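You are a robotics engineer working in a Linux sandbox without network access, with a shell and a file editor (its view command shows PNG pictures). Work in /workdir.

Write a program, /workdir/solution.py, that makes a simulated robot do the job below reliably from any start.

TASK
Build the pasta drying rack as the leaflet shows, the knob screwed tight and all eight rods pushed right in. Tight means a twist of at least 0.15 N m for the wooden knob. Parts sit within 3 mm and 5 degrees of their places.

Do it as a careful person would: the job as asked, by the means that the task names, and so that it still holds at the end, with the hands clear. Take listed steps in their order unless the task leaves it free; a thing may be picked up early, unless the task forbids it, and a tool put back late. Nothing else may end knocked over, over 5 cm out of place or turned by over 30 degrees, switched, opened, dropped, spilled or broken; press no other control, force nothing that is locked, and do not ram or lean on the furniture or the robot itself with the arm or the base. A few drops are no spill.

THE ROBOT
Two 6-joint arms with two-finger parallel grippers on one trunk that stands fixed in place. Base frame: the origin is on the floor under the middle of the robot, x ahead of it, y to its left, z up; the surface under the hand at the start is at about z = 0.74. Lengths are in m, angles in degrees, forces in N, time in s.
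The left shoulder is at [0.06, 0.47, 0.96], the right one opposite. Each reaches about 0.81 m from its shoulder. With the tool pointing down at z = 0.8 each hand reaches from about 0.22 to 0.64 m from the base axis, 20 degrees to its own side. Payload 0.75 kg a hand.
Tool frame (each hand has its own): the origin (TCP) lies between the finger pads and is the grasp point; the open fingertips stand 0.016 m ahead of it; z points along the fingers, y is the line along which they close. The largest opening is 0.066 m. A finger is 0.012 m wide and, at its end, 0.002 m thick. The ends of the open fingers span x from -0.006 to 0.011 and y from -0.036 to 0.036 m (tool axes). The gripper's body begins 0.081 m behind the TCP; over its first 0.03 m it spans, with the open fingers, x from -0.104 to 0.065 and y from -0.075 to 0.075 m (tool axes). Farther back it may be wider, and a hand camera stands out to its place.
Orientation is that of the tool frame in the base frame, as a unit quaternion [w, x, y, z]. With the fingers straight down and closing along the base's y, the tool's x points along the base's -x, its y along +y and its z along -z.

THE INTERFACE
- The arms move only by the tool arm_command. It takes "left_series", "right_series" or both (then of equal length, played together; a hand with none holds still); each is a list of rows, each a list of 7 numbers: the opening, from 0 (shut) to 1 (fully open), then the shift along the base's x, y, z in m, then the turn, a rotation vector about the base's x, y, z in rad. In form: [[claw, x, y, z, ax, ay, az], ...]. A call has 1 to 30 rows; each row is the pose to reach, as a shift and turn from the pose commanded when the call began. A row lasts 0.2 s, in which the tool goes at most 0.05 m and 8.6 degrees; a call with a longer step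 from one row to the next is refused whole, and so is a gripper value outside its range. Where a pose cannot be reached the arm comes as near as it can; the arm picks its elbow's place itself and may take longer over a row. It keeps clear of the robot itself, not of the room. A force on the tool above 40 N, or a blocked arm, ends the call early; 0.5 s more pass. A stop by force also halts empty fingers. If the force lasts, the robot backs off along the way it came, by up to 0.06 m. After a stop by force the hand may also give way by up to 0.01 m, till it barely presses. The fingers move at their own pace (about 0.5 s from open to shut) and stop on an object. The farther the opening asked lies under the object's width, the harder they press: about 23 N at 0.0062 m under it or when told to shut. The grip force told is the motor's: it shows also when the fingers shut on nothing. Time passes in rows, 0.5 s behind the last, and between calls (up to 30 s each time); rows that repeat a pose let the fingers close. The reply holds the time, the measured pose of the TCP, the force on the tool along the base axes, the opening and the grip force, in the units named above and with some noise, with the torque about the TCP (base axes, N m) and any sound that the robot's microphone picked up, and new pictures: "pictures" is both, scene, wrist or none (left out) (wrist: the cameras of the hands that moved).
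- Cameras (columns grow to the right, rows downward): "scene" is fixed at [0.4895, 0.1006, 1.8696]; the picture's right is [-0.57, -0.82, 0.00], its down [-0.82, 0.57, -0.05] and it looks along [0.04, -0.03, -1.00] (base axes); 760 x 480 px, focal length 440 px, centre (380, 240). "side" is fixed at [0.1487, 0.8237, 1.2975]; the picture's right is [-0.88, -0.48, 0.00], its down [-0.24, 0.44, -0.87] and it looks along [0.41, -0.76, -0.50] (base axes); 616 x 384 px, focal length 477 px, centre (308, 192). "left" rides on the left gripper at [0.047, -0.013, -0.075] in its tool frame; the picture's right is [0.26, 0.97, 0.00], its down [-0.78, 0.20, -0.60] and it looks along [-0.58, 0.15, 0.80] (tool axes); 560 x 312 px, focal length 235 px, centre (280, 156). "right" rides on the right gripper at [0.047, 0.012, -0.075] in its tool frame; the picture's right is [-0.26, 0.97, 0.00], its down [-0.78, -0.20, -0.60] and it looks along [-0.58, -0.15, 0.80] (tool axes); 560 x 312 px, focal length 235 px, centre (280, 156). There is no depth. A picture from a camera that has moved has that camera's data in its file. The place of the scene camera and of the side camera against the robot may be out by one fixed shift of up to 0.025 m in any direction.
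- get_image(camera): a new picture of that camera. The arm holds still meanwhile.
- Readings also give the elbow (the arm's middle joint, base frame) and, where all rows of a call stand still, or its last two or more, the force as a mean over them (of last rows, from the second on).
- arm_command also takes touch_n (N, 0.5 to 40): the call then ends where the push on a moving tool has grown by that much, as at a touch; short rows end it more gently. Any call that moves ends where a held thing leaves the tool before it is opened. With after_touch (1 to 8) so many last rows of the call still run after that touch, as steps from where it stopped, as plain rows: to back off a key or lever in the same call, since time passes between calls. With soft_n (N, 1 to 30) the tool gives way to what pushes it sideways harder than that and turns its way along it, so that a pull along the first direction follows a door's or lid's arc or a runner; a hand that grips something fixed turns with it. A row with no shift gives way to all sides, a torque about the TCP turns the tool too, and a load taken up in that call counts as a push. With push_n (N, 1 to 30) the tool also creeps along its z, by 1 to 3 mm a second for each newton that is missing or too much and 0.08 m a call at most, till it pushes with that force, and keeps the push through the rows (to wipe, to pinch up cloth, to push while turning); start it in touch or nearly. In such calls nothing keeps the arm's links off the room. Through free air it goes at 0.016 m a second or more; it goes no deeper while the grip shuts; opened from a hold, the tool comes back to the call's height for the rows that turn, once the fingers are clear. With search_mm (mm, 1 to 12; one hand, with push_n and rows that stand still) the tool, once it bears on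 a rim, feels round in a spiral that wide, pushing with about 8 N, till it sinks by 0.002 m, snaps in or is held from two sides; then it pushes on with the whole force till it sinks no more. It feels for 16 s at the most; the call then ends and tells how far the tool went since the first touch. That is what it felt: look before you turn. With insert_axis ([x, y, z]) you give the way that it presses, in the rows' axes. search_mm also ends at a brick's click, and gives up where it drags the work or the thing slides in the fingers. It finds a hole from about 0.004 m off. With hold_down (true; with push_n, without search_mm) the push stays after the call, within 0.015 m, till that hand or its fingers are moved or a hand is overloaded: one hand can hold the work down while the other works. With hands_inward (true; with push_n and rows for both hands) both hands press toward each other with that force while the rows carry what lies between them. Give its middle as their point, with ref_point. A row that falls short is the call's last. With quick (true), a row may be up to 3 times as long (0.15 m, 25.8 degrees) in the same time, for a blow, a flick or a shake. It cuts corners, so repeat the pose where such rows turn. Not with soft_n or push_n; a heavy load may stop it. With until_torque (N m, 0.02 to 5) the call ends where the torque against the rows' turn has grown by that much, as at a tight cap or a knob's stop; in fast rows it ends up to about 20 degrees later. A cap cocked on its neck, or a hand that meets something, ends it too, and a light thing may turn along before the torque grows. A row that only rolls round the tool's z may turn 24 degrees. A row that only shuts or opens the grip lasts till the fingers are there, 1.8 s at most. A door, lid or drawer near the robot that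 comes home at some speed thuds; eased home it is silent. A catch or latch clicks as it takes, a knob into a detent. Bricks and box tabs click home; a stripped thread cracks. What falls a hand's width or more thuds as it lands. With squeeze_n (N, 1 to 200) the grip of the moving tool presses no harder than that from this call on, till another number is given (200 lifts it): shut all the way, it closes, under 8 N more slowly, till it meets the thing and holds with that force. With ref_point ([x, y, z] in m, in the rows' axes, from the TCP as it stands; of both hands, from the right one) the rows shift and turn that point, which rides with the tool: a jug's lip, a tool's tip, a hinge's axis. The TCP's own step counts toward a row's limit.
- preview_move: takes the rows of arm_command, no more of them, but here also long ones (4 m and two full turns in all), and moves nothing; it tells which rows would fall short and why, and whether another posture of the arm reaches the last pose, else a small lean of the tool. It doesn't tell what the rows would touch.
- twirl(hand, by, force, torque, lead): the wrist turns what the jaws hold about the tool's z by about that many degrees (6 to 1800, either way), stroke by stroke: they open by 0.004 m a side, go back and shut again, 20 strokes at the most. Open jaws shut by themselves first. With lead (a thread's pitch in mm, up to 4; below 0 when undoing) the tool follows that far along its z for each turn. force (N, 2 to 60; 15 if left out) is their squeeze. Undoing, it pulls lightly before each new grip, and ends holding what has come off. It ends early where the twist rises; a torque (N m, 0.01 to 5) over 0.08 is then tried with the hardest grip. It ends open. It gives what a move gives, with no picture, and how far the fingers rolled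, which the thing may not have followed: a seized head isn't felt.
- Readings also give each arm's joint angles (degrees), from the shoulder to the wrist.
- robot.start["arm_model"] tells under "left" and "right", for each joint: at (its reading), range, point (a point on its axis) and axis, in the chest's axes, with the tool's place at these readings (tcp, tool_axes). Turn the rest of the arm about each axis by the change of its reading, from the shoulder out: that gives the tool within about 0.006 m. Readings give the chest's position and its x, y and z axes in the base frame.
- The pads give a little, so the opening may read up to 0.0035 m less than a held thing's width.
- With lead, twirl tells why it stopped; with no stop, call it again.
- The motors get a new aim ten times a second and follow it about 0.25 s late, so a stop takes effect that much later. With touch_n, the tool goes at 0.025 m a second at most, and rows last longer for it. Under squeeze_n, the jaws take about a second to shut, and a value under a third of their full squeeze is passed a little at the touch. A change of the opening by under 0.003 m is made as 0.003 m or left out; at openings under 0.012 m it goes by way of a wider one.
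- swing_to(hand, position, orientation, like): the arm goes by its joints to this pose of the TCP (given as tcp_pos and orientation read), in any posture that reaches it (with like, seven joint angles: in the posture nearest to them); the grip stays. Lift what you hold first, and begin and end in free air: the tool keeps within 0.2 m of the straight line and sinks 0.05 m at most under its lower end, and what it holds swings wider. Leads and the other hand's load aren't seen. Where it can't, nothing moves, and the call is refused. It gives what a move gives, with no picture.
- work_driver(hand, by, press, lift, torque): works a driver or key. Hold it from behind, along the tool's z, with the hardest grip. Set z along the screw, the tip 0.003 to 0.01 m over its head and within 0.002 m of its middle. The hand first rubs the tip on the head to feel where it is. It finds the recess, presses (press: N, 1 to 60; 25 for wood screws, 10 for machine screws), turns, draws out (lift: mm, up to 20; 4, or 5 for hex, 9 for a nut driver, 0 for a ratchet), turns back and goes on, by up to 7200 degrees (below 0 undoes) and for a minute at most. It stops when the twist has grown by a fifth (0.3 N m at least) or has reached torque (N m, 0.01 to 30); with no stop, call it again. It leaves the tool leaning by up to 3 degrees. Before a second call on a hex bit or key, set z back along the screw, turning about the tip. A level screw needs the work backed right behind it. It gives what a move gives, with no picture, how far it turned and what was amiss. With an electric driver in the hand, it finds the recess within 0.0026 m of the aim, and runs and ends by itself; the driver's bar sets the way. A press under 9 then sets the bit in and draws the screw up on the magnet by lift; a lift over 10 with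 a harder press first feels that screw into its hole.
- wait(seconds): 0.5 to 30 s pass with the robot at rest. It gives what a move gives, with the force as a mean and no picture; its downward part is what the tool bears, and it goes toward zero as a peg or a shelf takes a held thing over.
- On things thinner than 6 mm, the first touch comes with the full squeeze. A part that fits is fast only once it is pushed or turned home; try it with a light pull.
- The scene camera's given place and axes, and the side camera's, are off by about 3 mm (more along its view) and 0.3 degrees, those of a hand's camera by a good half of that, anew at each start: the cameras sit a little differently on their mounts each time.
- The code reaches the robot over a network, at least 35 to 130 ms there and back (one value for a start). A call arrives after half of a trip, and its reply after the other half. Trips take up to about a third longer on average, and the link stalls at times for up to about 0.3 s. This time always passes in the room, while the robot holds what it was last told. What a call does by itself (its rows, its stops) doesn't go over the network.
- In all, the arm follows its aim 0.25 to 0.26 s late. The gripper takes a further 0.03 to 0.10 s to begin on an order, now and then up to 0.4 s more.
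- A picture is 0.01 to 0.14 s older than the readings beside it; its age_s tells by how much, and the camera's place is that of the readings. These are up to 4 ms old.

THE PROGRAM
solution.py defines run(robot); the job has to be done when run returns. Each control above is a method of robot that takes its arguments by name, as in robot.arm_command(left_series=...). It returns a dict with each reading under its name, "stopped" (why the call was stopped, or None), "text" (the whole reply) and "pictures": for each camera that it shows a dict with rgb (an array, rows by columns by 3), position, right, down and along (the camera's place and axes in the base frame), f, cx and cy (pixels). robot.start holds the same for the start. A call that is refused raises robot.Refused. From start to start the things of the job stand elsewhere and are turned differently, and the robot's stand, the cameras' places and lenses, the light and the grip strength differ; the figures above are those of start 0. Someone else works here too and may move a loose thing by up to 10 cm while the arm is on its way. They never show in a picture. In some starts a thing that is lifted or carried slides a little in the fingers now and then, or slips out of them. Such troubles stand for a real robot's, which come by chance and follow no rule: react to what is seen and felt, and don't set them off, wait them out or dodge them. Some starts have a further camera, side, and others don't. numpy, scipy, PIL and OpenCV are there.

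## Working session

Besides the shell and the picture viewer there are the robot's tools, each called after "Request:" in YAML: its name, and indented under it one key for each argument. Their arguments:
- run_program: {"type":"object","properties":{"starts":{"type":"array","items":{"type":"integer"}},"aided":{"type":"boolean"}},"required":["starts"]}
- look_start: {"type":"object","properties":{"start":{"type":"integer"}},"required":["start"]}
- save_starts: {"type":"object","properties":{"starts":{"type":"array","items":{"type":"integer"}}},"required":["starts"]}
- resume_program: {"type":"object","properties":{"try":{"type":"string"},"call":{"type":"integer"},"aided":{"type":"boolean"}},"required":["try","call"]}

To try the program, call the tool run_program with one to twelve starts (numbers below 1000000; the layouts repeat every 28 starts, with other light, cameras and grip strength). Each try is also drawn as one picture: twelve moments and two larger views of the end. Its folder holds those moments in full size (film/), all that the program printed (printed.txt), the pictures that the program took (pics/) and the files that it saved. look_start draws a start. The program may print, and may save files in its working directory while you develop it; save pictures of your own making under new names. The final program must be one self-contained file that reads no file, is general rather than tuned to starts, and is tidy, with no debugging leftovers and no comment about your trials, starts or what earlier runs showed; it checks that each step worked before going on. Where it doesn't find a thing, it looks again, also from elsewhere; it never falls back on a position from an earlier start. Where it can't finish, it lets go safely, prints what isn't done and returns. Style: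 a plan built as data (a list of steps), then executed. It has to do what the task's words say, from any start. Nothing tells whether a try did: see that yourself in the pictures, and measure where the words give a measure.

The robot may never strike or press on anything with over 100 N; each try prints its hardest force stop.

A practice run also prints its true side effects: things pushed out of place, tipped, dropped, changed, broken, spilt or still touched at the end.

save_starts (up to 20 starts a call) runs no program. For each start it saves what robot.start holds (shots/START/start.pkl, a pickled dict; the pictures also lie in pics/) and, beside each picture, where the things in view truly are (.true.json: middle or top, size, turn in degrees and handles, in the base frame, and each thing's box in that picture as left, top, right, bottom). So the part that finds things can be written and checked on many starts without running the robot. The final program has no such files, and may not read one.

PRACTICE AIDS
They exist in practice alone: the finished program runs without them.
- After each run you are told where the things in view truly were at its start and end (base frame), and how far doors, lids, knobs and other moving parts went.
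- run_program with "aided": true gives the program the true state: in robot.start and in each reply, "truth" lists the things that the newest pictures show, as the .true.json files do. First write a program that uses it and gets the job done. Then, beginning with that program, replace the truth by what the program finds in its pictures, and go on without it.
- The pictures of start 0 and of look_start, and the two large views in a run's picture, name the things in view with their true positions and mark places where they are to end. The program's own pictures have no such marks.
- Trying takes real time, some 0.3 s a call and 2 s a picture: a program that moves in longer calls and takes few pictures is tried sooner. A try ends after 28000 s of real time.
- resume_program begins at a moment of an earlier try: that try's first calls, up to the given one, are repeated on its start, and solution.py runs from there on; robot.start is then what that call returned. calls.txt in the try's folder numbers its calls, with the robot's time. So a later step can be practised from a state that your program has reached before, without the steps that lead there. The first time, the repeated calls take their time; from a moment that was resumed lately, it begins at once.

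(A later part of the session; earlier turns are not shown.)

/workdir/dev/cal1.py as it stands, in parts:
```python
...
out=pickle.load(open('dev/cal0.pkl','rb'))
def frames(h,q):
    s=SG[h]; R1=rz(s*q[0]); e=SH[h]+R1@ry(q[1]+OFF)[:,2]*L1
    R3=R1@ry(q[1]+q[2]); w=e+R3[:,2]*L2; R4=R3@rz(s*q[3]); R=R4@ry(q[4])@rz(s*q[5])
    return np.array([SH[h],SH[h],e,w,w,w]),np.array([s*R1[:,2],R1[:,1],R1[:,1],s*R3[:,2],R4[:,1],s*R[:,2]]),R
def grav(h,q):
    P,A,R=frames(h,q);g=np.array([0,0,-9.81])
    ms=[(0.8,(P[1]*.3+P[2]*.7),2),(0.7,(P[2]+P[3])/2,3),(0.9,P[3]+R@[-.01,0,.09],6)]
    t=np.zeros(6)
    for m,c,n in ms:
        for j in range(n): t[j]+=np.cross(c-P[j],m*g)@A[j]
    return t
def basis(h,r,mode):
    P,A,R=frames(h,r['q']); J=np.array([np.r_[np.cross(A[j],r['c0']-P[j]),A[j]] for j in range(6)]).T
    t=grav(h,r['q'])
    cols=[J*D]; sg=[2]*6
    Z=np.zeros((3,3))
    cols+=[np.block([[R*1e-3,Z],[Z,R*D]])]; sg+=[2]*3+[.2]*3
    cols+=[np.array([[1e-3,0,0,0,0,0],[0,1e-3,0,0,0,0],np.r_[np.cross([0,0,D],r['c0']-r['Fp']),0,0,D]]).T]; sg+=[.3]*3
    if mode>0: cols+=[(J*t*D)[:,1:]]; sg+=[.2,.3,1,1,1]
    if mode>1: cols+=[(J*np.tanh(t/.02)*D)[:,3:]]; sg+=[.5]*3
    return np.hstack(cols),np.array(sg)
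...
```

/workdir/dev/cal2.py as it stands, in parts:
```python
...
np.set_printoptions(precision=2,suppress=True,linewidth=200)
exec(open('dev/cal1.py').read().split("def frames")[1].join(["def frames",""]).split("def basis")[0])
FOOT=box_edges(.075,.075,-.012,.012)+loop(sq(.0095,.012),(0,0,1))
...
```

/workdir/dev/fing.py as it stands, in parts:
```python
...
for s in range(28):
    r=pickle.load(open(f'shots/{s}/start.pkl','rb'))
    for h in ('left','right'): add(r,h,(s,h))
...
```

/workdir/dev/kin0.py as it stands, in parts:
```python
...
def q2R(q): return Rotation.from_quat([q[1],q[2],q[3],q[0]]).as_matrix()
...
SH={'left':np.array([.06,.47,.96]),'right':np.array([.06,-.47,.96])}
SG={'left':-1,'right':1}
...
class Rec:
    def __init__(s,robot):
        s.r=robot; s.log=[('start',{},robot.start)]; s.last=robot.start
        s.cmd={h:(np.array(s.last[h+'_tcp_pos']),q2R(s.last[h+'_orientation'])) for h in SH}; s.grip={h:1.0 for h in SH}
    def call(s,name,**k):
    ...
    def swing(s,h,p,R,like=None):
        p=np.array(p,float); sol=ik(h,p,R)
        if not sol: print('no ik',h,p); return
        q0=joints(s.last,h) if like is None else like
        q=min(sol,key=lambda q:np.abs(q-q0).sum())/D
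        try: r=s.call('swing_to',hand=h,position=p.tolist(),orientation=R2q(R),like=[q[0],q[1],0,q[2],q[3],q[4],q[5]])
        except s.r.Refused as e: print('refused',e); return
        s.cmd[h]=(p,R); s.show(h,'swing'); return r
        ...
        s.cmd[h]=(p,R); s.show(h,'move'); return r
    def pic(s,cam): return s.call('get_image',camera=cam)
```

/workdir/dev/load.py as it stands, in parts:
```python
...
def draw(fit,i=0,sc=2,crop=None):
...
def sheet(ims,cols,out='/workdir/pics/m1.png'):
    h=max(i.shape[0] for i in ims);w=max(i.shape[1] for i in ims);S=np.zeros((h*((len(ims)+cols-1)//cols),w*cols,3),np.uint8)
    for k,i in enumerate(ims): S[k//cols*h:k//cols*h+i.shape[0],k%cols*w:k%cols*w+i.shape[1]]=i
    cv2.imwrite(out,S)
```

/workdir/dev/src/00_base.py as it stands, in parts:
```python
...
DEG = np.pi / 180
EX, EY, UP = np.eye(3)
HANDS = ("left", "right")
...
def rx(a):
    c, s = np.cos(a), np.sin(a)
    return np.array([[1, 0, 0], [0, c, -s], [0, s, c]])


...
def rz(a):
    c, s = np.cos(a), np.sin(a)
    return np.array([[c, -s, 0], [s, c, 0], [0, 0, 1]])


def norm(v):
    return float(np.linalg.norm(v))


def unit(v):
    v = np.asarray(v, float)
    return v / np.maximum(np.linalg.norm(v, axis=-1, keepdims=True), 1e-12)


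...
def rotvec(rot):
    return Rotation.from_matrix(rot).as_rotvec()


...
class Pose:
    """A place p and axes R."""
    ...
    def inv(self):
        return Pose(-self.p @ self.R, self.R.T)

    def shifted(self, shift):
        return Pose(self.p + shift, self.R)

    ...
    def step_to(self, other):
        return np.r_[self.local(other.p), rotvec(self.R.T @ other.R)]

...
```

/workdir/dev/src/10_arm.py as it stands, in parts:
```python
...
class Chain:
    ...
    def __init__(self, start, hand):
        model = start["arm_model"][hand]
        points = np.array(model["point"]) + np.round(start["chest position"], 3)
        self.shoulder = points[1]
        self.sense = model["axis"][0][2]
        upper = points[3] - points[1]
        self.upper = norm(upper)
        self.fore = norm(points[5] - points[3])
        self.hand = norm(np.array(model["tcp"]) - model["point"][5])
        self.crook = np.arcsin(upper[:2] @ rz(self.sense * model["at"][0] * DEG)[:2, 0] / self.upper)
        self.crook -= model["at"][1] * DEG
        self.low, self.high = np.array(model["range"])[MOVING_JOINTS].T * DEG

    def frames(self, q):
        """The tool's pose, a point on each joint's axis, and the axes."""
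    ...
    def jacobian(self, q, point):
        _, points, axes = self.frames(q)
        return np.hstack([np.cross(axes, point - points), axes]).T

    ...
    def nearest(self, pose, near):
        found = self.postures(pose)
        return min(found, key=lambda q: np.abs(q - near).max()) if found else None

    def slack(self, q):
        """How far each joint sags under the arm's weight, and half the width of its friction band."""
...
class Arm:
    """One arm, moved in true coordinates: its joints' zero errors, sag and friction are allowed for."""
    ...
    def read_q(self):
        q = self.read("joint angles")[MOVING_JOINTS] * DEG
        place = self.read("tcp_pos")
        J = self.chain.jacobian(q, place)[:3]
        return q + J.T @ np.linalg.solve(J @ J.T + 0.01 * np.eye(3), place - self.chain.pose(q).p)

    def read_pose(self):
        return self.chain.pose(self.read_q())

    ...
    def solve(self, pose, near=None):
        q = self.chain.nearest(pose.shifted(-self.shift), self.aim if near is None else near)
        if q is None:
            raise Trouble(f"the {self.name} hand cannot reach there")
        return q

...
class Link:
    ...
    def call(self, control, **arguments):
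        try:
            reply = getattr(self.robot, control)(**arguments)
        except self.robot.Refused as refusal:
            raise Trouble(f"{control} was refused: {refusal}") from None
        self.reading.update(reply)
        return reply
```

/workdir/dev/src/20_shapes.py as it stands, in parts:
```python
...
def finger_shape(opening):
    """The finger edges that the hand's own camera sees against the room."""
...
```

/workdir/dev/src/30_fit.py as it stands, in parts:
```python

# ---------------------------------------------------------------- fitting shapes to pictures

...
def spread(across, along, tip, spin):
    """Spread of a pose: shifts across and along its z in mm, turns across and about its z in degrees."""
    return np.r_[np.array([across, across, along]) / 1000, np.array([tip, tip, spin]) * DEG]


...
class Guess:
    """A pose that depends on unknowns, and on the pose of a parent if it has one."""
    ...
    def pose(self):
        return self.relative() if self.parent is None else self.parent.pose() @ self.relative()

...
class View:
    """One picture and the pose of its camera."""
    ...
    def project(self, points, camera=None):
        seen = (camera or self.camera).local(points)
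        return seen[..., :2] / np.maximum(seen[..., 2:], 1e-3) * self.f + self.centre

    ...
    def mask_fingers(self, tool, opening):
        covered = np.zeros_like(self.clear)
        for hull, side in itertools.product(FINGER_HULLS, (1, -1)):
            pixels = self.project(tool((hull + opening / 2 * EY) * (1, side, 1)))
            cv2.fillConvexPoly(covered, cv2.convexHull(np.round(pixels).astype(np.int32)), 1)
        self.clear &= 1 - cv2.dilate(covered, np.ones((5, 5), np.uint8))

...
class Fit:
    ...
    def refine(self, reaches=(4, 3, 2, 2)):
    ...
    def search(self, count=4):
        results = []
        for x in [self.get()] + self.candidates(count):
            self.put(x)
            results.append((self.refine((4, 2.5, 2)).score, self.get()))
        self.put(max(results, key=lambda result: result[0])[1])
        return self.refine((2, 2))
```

```bash
cd /workdir; cat > dev/t1.py <<'E'
from load import *
def span(x,y,z):
    b=np.array([x,y,z],float)/1000; return Pose(b.mean(1)),(b[:,1]-b[:,0])/2
def hand_solids(w):
    g=w*500; S=[span((-25,30),(-75,75),(-110,-81)),span((-35,35),(-35,35),(-215,-110)),span((-106,-25),(-26,26),(-150,-81)),span((30,68),(-30,30),(-111,-72))]
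    for s in (1,-1):
        for x,y,z in (((-25,25),(5,29),(-81,-30)),((-18,17),(1,21),(-30,-8)),((-12,12),(0,14),(-8,8)),((-8,8),(0,8),(8,22))):
            S.append(span(x,sorted(s*(g+np.array(y))),z))
    return S
ims=[]
for s,cam in ((2,'scene'),(9,'scene'),(25,'scene'),(4,'side'),(10,'side'),(24,'side'),(6,'side'),(18,'side')):
    st=pickle.load(open(f'shots/{s}/start.pkl','rb'))
    class Lk: reading=st
    pic=st['pictures'][cam]; v=View(pic,Pose(pic['position'],np.array([pic['right'],pic['down'],pic['along']]).T))
    h='right' if (cam=='scene' or pic['position'][1]<0) else 'left'
    a=Arm(Lk,h); im=cv2.resize((255*(pic['rgb'][...,::-1]/255.)**.6).astype(np.uint8),None,fx=2,fy=2,interpolation=cv2.INTER_CUBIC)
    for at,half in hand_solids(.066)[:4]:
        C=np.array(list(itertools.product((1,-1),repeat=3)))*half; px=v.project((a.pose@at)(C))*2
        cv2.polylines(im,[cv2.convexHull(px.astype(np.int32))],True,(0,255,0),1)
    m=np.clip(v.project(a.pose((0,0,-.1)))*2-200,0,np.array(im.shape[1::-1])-400).astype(int); ims.append(im[m[1]:m[1]+400,m[0]:m[0]+400])
sheet(ims,4)
E
python3 dev/t1.py
```

```text
(no output)
```

View /workdir/pics/m1.png

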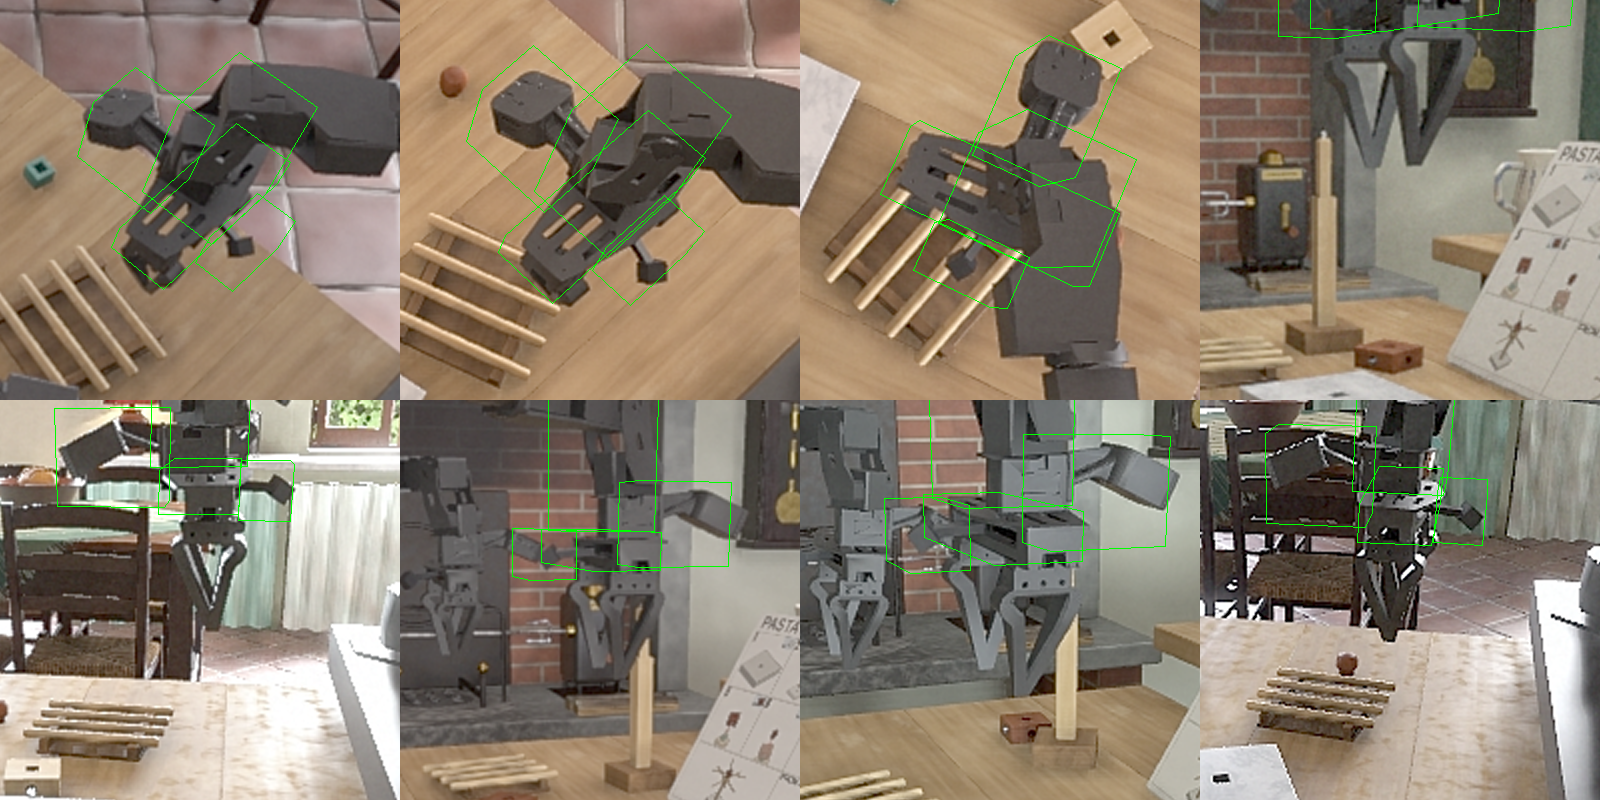

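```bash
cd /workdir; cat > dev/src/40_world.py <<'E'


# ---------------------------------------------------------------- what the robot knows of the room

def span(x, y, z):
    """A box from its limits in mm."""
    limits = np.array([sorted(x), sorted(y), sorted(z)]) / 1000
    return Pose(limits.mean(1)), (limits[:, 1] - limits[:, 0]) / 2


HAND_BODY = [span((-27, 27), (-76, 76), (-108, -78)), span((-33, 33), (-35, 35), (-215, -108)),
             span((-108, -52), (-24, 24), (-150, -96)), span((-52, -27), (-15, 15), (-150, -112)),
             span((27, 66), (-25, 25), (-104, -72))]
FINGER = [((-25, 25), (5, 29), (-78, -30)), ((-18, 17), (1, 22), (-30, -8)), ((-12, 12), (0, 14), (-8, 8)),
          ((-8, 8), (0, 8), (8, 21))]


def finger_boxes(opening):
    return [span(x, side * (np.array(y) + opening * 500), z) for side in (1, -1) for x, y, z in FINGER]


def limb(a, b, half):
    z = unit(b - a)
    y = unit(np.cross(UP + 0.01 * EY, z))
    return Pose((a + b) / 2, np.c_[np.cross(y, z), y, z]), np.array([half, half, norm(b - a) / 2 + 0.02])


def arm_boxes(arm, q, opening):
    """Boxes round the upper arm, the forearm, the hand's body and its fingers."""
    tool, points, _ = arm.chain.frames(q)
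    tool, points = tool.shifted(arm.shift), points + arm.shift
    return [limb(points[1], points[2], 0.05), limb(points[2], points[3], 0.038)] + \
           [(tool @ at, half) for at, half in HAND_BODY + finger_boxes(opening)]


def camera_pose(picture):
    U, _, V = np.linalg.svd(np.array([picture["right"], picture["down"], picture["along"]], float).T)
    return Pose(picture["position"], U @ V)


def shape_of(name):
    return SHAPES[name.rstrip("0123456789 ")]


class Shot:
    """A picture with the joint readings of its moment."""

    def __init__(self, world, name, picture):
        self.name, self.picture = name, picture
        self.joints = {hand: arm.read_q() for hand, arm in world.arms.items()}
        self.openings = {hand: arm.opening for hand, arm in world.arms.items()}
        if name in HANDS:
            chain, q = world.arms[name].chain, self.joints[name]
            tool, read = camera_pose(picture) @ world.told_mounts[name].inv(), chain.pose(q)
            J = chain.jacobian(q, read.p)
            miss = np.r_[tool.p - read.p, rotvec(tool.R @ read.R.T)]
            self.joints[name] = q + J.T @ np.linalg.solve(J @ J.T + 1e-4 * np.eye(6), miss)


class World:
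    """Where the cameras and the things are."""

    def __init__(self, link):
        self.link = link
        self.arms = {hand: Arm(link, hand) for hand in HANDS}
        pictures = link.reading["pictures"]
        self.told_mounts = {hand: arm.read_pose().inv() @ camera_pose(pictures[hand]) for hand, arm in self.arms.items()}
        self.mounts = dict(self.told_mounts)
        self.overhead = camera_pose(pictures["scene"])
        self.table = 0.74
        self.things = {}
        self.held = {hand: None for hand in HANDS}

    def shoot(self, name):
        return Shot(self, name, self.link.call("get_image", camera=name)["pictures"][name])

    def view(self, shot):
        """The shot as the present calibration explains it."""
        joints = {hand: shot.joints[hand] + arm.zero for hand, arm in self.arms.items()}
        tools = {hand: arm.chain.pose(joints[hand]).shifted(arm.shift) for hand, arm in self.arms.items()}
        view = View(shot.picture, tools[shot.name] @ self.mounts[shot.name] if shot.name in HANDS else self.overhead)
        view.name, view.hands, view.joints = shot.name, tools, joints
        for hand, arm in self.arms.items():
            if hand == shot.name:
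                view.mask_fingers(tools[hand], shot.openings[hand])
            else:
                view.solids += arm_boxes(arm, joints[hand], shot.openings[hand])
        return view

    def look(self, name):
        return self.view(self.shoot(name))

    def calibrate_mount(self, hand, shots):
        """Finds the hand camera's place from the fingers in its pictures."""
        mount = Guess(self.mounts[hand], spread(1.6, 3.0, 0.17, 0.17))
        sightings = [(View(shot.picture, mount.base), mount, [("fingers", finger_shape(shot.openings[hand]), Guess(Pose()))])
                     for shot in shots]
        fit = Fit(sightings).search()
        if fit.match.get("fingers", 0) > 0.4:
            self.mounts[hand] = mount.pose()
        return fit
E
cat > dev/t2.py <<'E'
from load import *
class Lk:
    def __init__(s,st): s.reading=dict(st)
def truth_pose(t):
    n=t['name']; p=np.array(t['centre']); R=rz(t['yaw']*DEG)
    if n=='rod': return 'rod',Pose(p,R@rx(np.pi/2))
    n={'marble foot':'foot','square post':'post','green spacer':'spacer','wooden knob':'knob','post holder':'holder'}.get(n,n)
    p[2]=.77 if n=='post' else .74
    return n,Pose(p,R)
def truth_things(T):
    out={};k=0
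    for t in T:
        if t['name']=='rod rest': continue
        n,P=truth_pose(t)
        if n=='rod': n=f'rod {k}';k+=1
        out[n]=P
    out['holder']=out['post'].shifted(-.03*UP); return out
if __name__=='__main__':
  ims=[]
  for s in (23,0,26):
    log=pickle.load(open(f'runs/006_start{s}/log.pkl','rb')); lk=Lk(log[0][2]); W=World(lk); T=truth_things(log[0][2]['truth'])
    shots={h:[] for h in HANDS}
    for n,k,r in log:
        lk.reading.update(r)
        if n=='get_image' and k['camera'] in HANDS: shots[k['camera']].append(Shot(W,k['camera'],r['pictures'][k['camera']]))
    res={}
    for h in HANDS:
        t0=time.time(); f=W.calibrate_mount(h,shots[h][:3]); m0=W.told_mounts[h]; print(s,h,f.match,(W.mounts[h].p-m0.p)*1e3,time.time()-t0)
        arm=W.arms[h]; arm.zero=pickle.load(open('dev/cal2.pkl','rb'))[s,h,0][:6]*DEG
        if (s,h)==(26,'right'): arm.zero=np.array([.5,0,0,-1.8,.3,4.5])*DEG
        out=[]
        for sh in shots[h]:
            v=W.view(sh); cam=Guess(v.camera,spread(3,3,.7,.7))
            f=Fit([(v,cam,[(n,shape_of(n),Guess(P)) for n,P in T.items()])]).search()
            out.append((sh,cam.pose(),cam.own.doubt))
            if s==23 and len(ims)<6 and len(out)%7==2: ims.append(draw(f,0,1.4))
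        print(np.array([np.r_[W.view(sh).camera.step_to(c)] for sh,c,_ in out]).std(0)*np.r_[[1e3]*3,[1/DEG]*3],time.time()-t0)
        res[h]=out
    pickle.dump((res,W.mounts,{h:W.arms[h].zero for h in HANDS}),open(f'/tmp/cal{s}.pkl','wb'))
  sheet(ims,2)
E
python3 dev/t2.py
```

```text
23 left {np.str_('fingers'): 0.9362850984355895} [-0.49 -2.19 -4.69] 0.6357667446136475
[1.37 1.35 0.46 0.19 0.22 0.12] 14.260780334472656
23 right {np.str_('fingers'): 0.9444333787990026} [ 0.48 -0.68 -0.03] 0.47902417182922363
[1.19 1.29 0.74 0.24 0.18 0.15] 13.572818040847778
0 left {np.str_('fingers'): 0.8974768930029511} [-1.51  0.48 -0.99] 0.5213582515716553
[1.31 1.14 0.69 0.19 0.13 0.18] 13.104518413543701
0 right {np.str_('fingers'): 0.9288269192957226} [ 0.76  1.64 -2.58] 0.4675571918487549
[1.16 1.58 0.6  0.26 0.21 0.16] 11.755148887634277
26 left {np.str_('fingers'): 0.9275751754960856} [ 2.26 -0.41 -3.91] 0.4172379970550537
[1.62 1.42 1.08 0.21 0.29 0.24] 14.028234004974365
26 right {np.str_('fingers'): 0.9115566076214991} [-0.97 -0.23 -0.21] 0.42574119567871094
[2.7  1.9  0.95 0.41 0.45 0.19] 14.09652328491211
```

View /workdir/pics/m1.png

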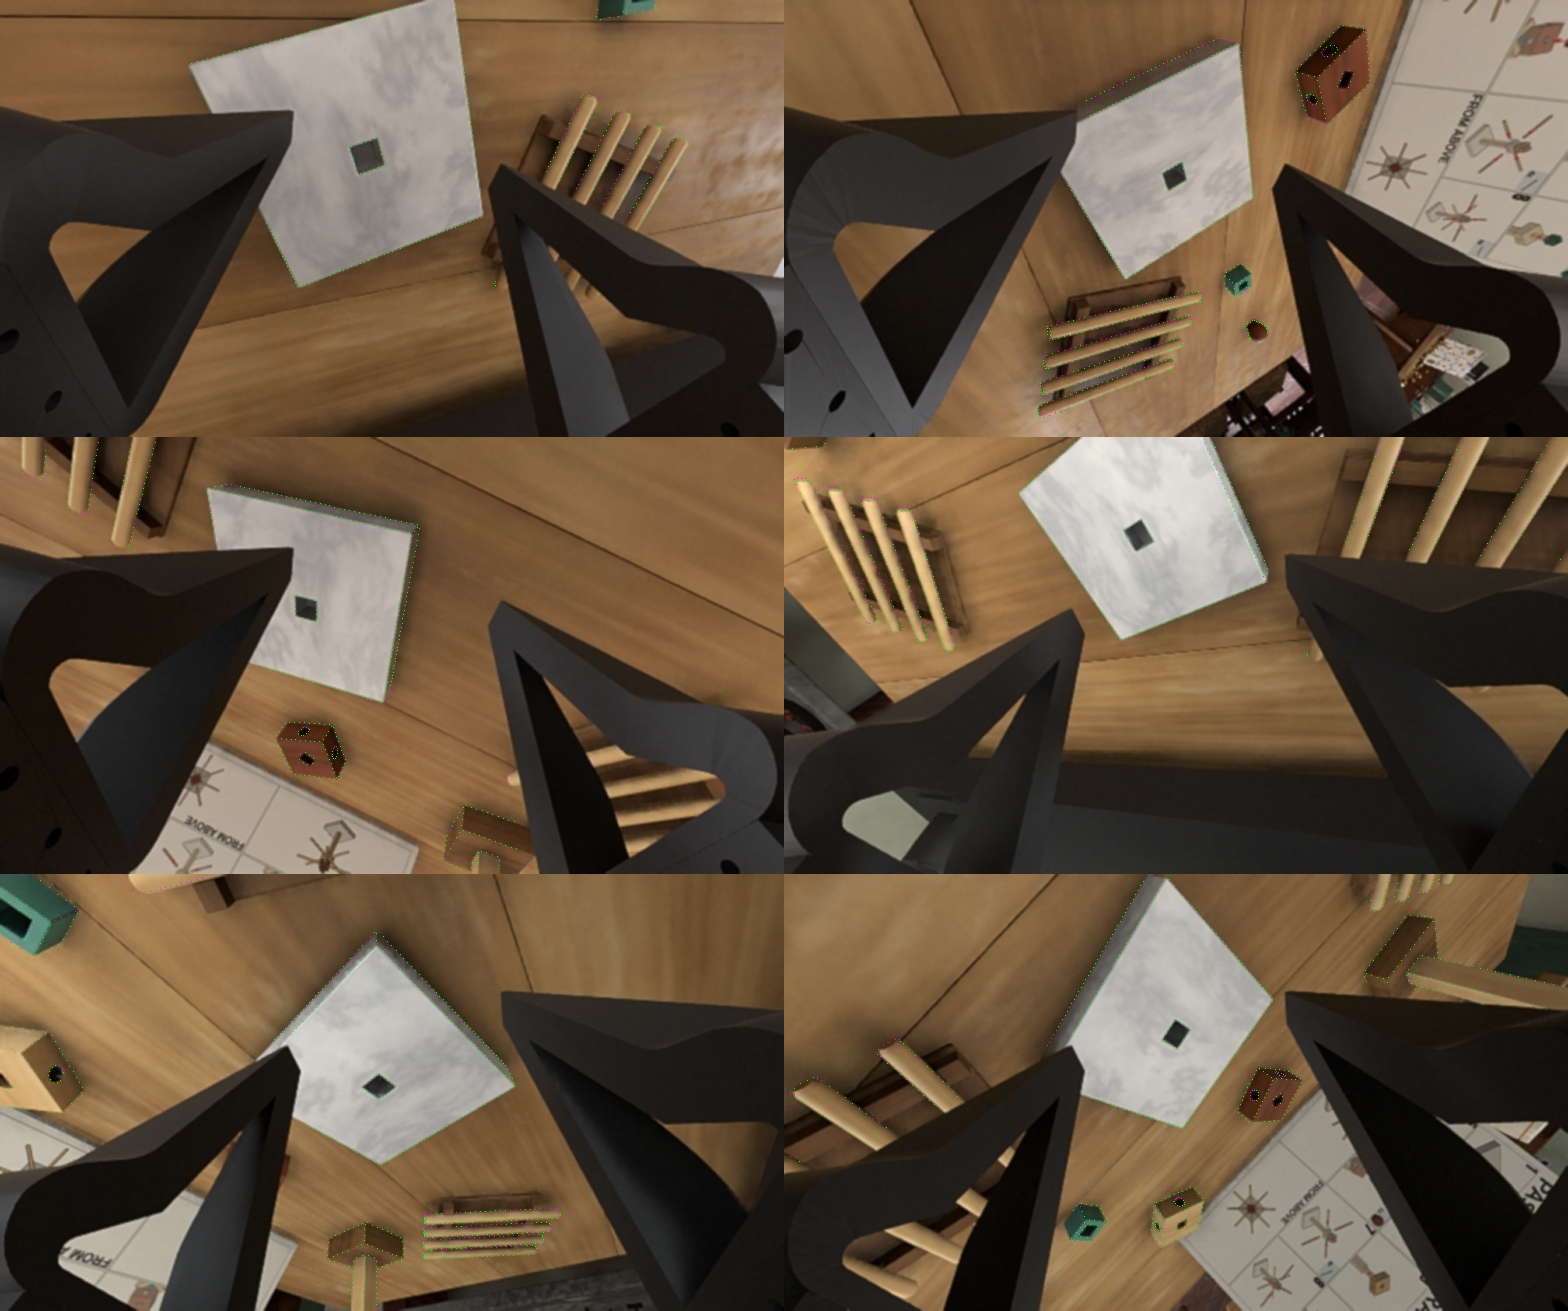

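```bash
cd /workdir; cat > dev/t3.py <<'E'
from t2 import *
import kin0
exec(open('dev/cal1.py').read().split("def frames")[1].join(["def frames",""]).split("def basis")[0].replace('def frames','def frames_').replace('frames(h','frames_(h').replace('SG[','kin0.SG[').replace('SH[','kin0.SH[').replace('OFF','kin0.OFF').replace('L1','kin0.L1').replace('L2','kin0.L2'))
import os
for s in (23,0,26):
    log=pickle.load(open(f'runs/006_start{s}/log.pkl','rb')); lk=Lk(log[0][2]); W=World(lk); T=truth_things(log[0][2]['truth'])
    res,W.mounts,Z=pickle.load(open(f'/tmp/cal{s}.pkl','rb'))
    for h in HANDS: W.arms[h].zero=Z[h]
    if not os.path.exists(f'/tmp/b{s}.pkl'):
        G={n:Guess(P,spread(.5,.02,.01,.4) if 'rod' not in n else [.0005,.0003,.0007,.002,.006,1e-6]) for n,P in T.items()}
        S=[(W.view(sh),Guess(c,spread(3,3,.7,.7)),[(n,shape_of(n),g) for n,g in G.items()]) for h in HANDS for sh,c,_ in res[h]]
        f=Fit(S).refine((3,2,2,2))
        print(s,{str(k):round(v,2) for k,v in f.match.items()})
        pickle.dump([(c.pose(),c.own.doubt) for v,c,b in S],open(f'/tmp/b{s}.pkl','wb'))
    B=pickle.load(open(f'/tmp/b{s}.pkl','rb'))
    for hi,h in enumerate(HANDS):
        arm=W.arms[h]; rows=[]; prev=None
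        sw=[(k,log[i+1][2]) for i,(n,k,r) in enumerate(log) if n=='swing_to' and k['hand']==h and i+1<len(log) and log[i+1][0]=='wait']
        for (sh,_,_),(c,C),(k,r) in zip(res[h],B[hi*22:],sw):
            q=sh.joints[h]+arm.zero; tool,P,A=arm.chain.frames(q); cam=tool@W.mounts[h]
            RT=np.kron(np.eye(2),cam.R.T); J=RT@arm.chain.jacobian(q,cam.p)*DEG
            qc=arm.chain.nearest(Pose(k['position'],kin0.q2R(k['orientation'])),q)
            if qc is None: qc=sh.joints[h]
            sag,band=arm.chain.slack(q); e=np.clip((sh.joints[h]-qc-sag)/band,-1,1)
            t=grav(h,q); z=lambda v:RT@np.r_[v,0,0,0]*1e-3
            terms=dict(zero=J*3,mount=np.diag(spread(.6,.6,.2,.2)),shift=RT[:,:3]*.004,flex=(J*t)[:,1:]*[.1,.2,.7,.7,.7],
              link=np.c_[z(unit(P[2]-P[1])),z(unit(P[3]-P[2])),z(tool.R[:,2])]*2,gain=J*(q-[.8,.6,1.3,0,1,0])*.5,lash=J*e*.3,glash=(J*np.tanh(t/.03))[:,3:]*.4)
            rows.append((cam.step_to(c),C+np.diag(spread(.15,.15,.04,.04)**2),terms))
        y=np.concatenate([r[0] for r in rows]); from scipy.linalg import block_diag; C=block_diag(*[r[1] for r in rows]); line=f'{s} {h:5}'
        for extra in ([],['shift'],['flex'],['link'],['gain'],['lash'],['glash'],['shift','flex','link','gain','lash','glash']):
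            M=np.vstack([np.hstack([r[2][k] for k in ['zero','mount']+extra]) for r in rows]); K=C+M@M.T; a=np.linalg.solve(K,y)
            line+=f" | {'+'.join(extra)[:6]} {y@a+np.linalg.slogdet(K)[1]-np.linalg.slogdet(C)[1]:.0f}"
            if not extra or len(extra)>1:
                e=(y-M@(M.T@a)).reshape(-1,6); line+=' '+str(np.sqrt((e**2).mean(0))*np.r_[[1e3]*3,[1/DEG]*3])
        print(line); x=M.T@a; print('      shift',x[12:15]*4,'flex',x[15:20]*[.1,.2,.7,.7,.7],'link',x[20:23]*2,'gain',x[23:29]*.5,'lash',x[29:35]*.3,'glash',x[35:]*.4)
E
python3 dev/t3.py
```

```text
23 {'rod 2': 0.65, 'dark hub': 0.81, 'rod 1': 0.63, 'knob': 0.85, 'rod 6': 0.74, 'pale hub': 0.83, 'rod 7': 0.72, 'rod 0': 0.67, 'rod 4': 0.82, 'holder': 0.87, 'spacer': 0.8, 'rod 5': 0.76, 'foot': 0.92, 'rod 3': 0.82, 'post': 0.89}
23 left  |  473 [0.77 0.38 0.51 0.11 0.16 0.08] | shift 327 | flex 380 | link 338 | gain 349 | lash 451 | glash 474 | shift+ 376 [0.6  0.4  0.32 0.09 0.12 0.06]
      shift [-0.16  1.81  0.36] flex [-0.03 -0.01  0.44 -0.08 -0.43] link [ 0.84 -0.24  0.96] gain [ 0.07 -0.05 -0.16 -0.01 -0.01  0.01] lash [-0.02  0.02  0.04 -0.05  0.05 -0.01] glash [-0.03  0.    0.05]
23 right |  876 [0.98 1.07 0.68 0.19 0.17 0.09] | shift 232 | flex 734 | link 567 | gain 581 | lash 836 | glash 888 | shift+ 286 [0.46 0.34 0.23 0.06 0.07 0.03]
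      shift [-8.28 -0.4   1.64] flex [-0.04  0.01  0.34  0.05 -0.32] link [1.39 0.99 0.59] gain [0.07 0.26 0.02 0.01 0.01 0.02] lash [-0.01 -0.   -0.   -0.01  0.01  0.  ] glash [-0.02 -0.02  0.03]
0 {'rod 2': 0.67, 'dark hub': 0.66, 'rod 1': 0.67, 'knob': 0.77, 'rod 6': 0.66, 'pale hub': 0.78, 'rod 7': 0.64, 'rod 0': 0.69, 'rod 4': 0.72, 'holder': 0.79, 'spacer': 0.73, 'foot': 0.88, 'rod 5': 0.66, 'rod 3': 0.78, 'post': 0.85}
0 left  |  601 [0.75 1.09 0.59 0.21 0.09 0.1 ] | shift 476 | flex 525 | link 490 | gain 511 | lash 582 | glash 602 | shift+ 501 [0.63 0.85 0.35 0.18 0.1  0.07]
      shift [-2.85  2.98  2.32] flex [ 0.07 -0.12  0.33 -0.17 -0.15] link [0.48 1.55 0.79] gain [-0.23 -0.6  -0.32  0.22 -0.28  0.  ] lash [-0.   -0.01 -0.02 -0.09 -0.05 -0.13] glash [ 0.01  0.   -0.09]
0 right |  539 [0.77 1.07 0.44 0.16 0.15 0.1 ] | shift 317 | flex 467 | link 343 | gain 466 | lash 534 | glash 516 | shift+ 386 [0.66 0.67 0.44 0.13 0.12 0.06]
      shift [-0.31  2.41 -2.25] flex [ 0.01  0.06  0.03 -0.39 -0.36] link [ 0.41  0.91 -0.17] gain [0.14 0.07 0.14 0.05 0.05 0.  ] lash [ 0.01 -0.01  0.   -0.01  0.01 -0.04] glash [-0.01  0.12  0.01]
26 {'rod 2': 0.73, 'dark hub': 0.65, 'rod 1': 0.72, 'knob': 0.82, 'pale hub': 0.8, 'rod 6': 0.74, 'rod 0': 0.64, 'rod 7': 0.7, 'holder': 0.73, 'rod 4': 0.72, 'foot': 0.85, 'spacer': 0.75, 'rod 5': 0.68, 'rod 3': 0.82, 'post': 0.84}
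26 left  |  1063 [0.95 1.32 0.69 0.16 0.19 0.15] | shift 743 | flex 890 | link 740 | gain 821 | lash 957 | glash 973 | shift+ 739 [0.75 1.18 0.58 0.19 0.12 0.09]
      shift [ 0.36 -0.29  2.94] flex [-0.03  0.21 -0.2   0.11 -0.23] link [-0.57  0.48  0.62] gain [0.02 0.49 0.43 0.01 0.15 0.  ] lash [-0.01 -0.01 -0.03 -0.   -0.02  0.03] glash [-0.03 -0.03 -0.08]
26 right |  812 [1.31 1.2  0.61 0.18 0.17 0.11] | shift 392 | flex 739 | link 385 | gain 624 | lash 799 | glash 805 | shift+ 440 [0.79 0.99 0.39 0.18 0.14 0.07]
      shift [-0.61  1.44  1.85] flex [ 0.03  0.04 -0.02  0.06 -0.52] link [1.2  1.61 1.45] gain [0.08 0.08 0.15 0.01 0.04 0.04] lash [-0.01  0.01  0.04 -0.    0.04  0.01] glash [ 0.02 -0.09  0.01]
```

```bash
cd /workdir; ls; ls dev dev/src runs; wc -l dev/src/*.py
```

```text
dev
pics
runs
shots
solution.py
start0
dev:
cal0.pkl
cal0.py
cal1.py
cal2.pkl
cal2.py
devlog.py
e1.py
e2.py
e3.py
e4.py
fing.pkl
fing.py
fing2.py
fr.py
kin0.py
load.py
mont.py
src
t1.py
t2.py
t3.py
tab.py
v0.py

dev/src:
00_base.py
10_arm.py
20_shapes.py
30_fit.py
40_world.py

runs:
002_start1
004_start0
005_start0
006_start0
006_start23
006_start26
007_start23
008_start23
  105 dev/src/00_base.py
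  222 dev/src/10_arm.py
  131 dev/src/20_shapes.py
  241 dev/src/30_fit.py
  101 dev/src/40_world.py
  800 total
```

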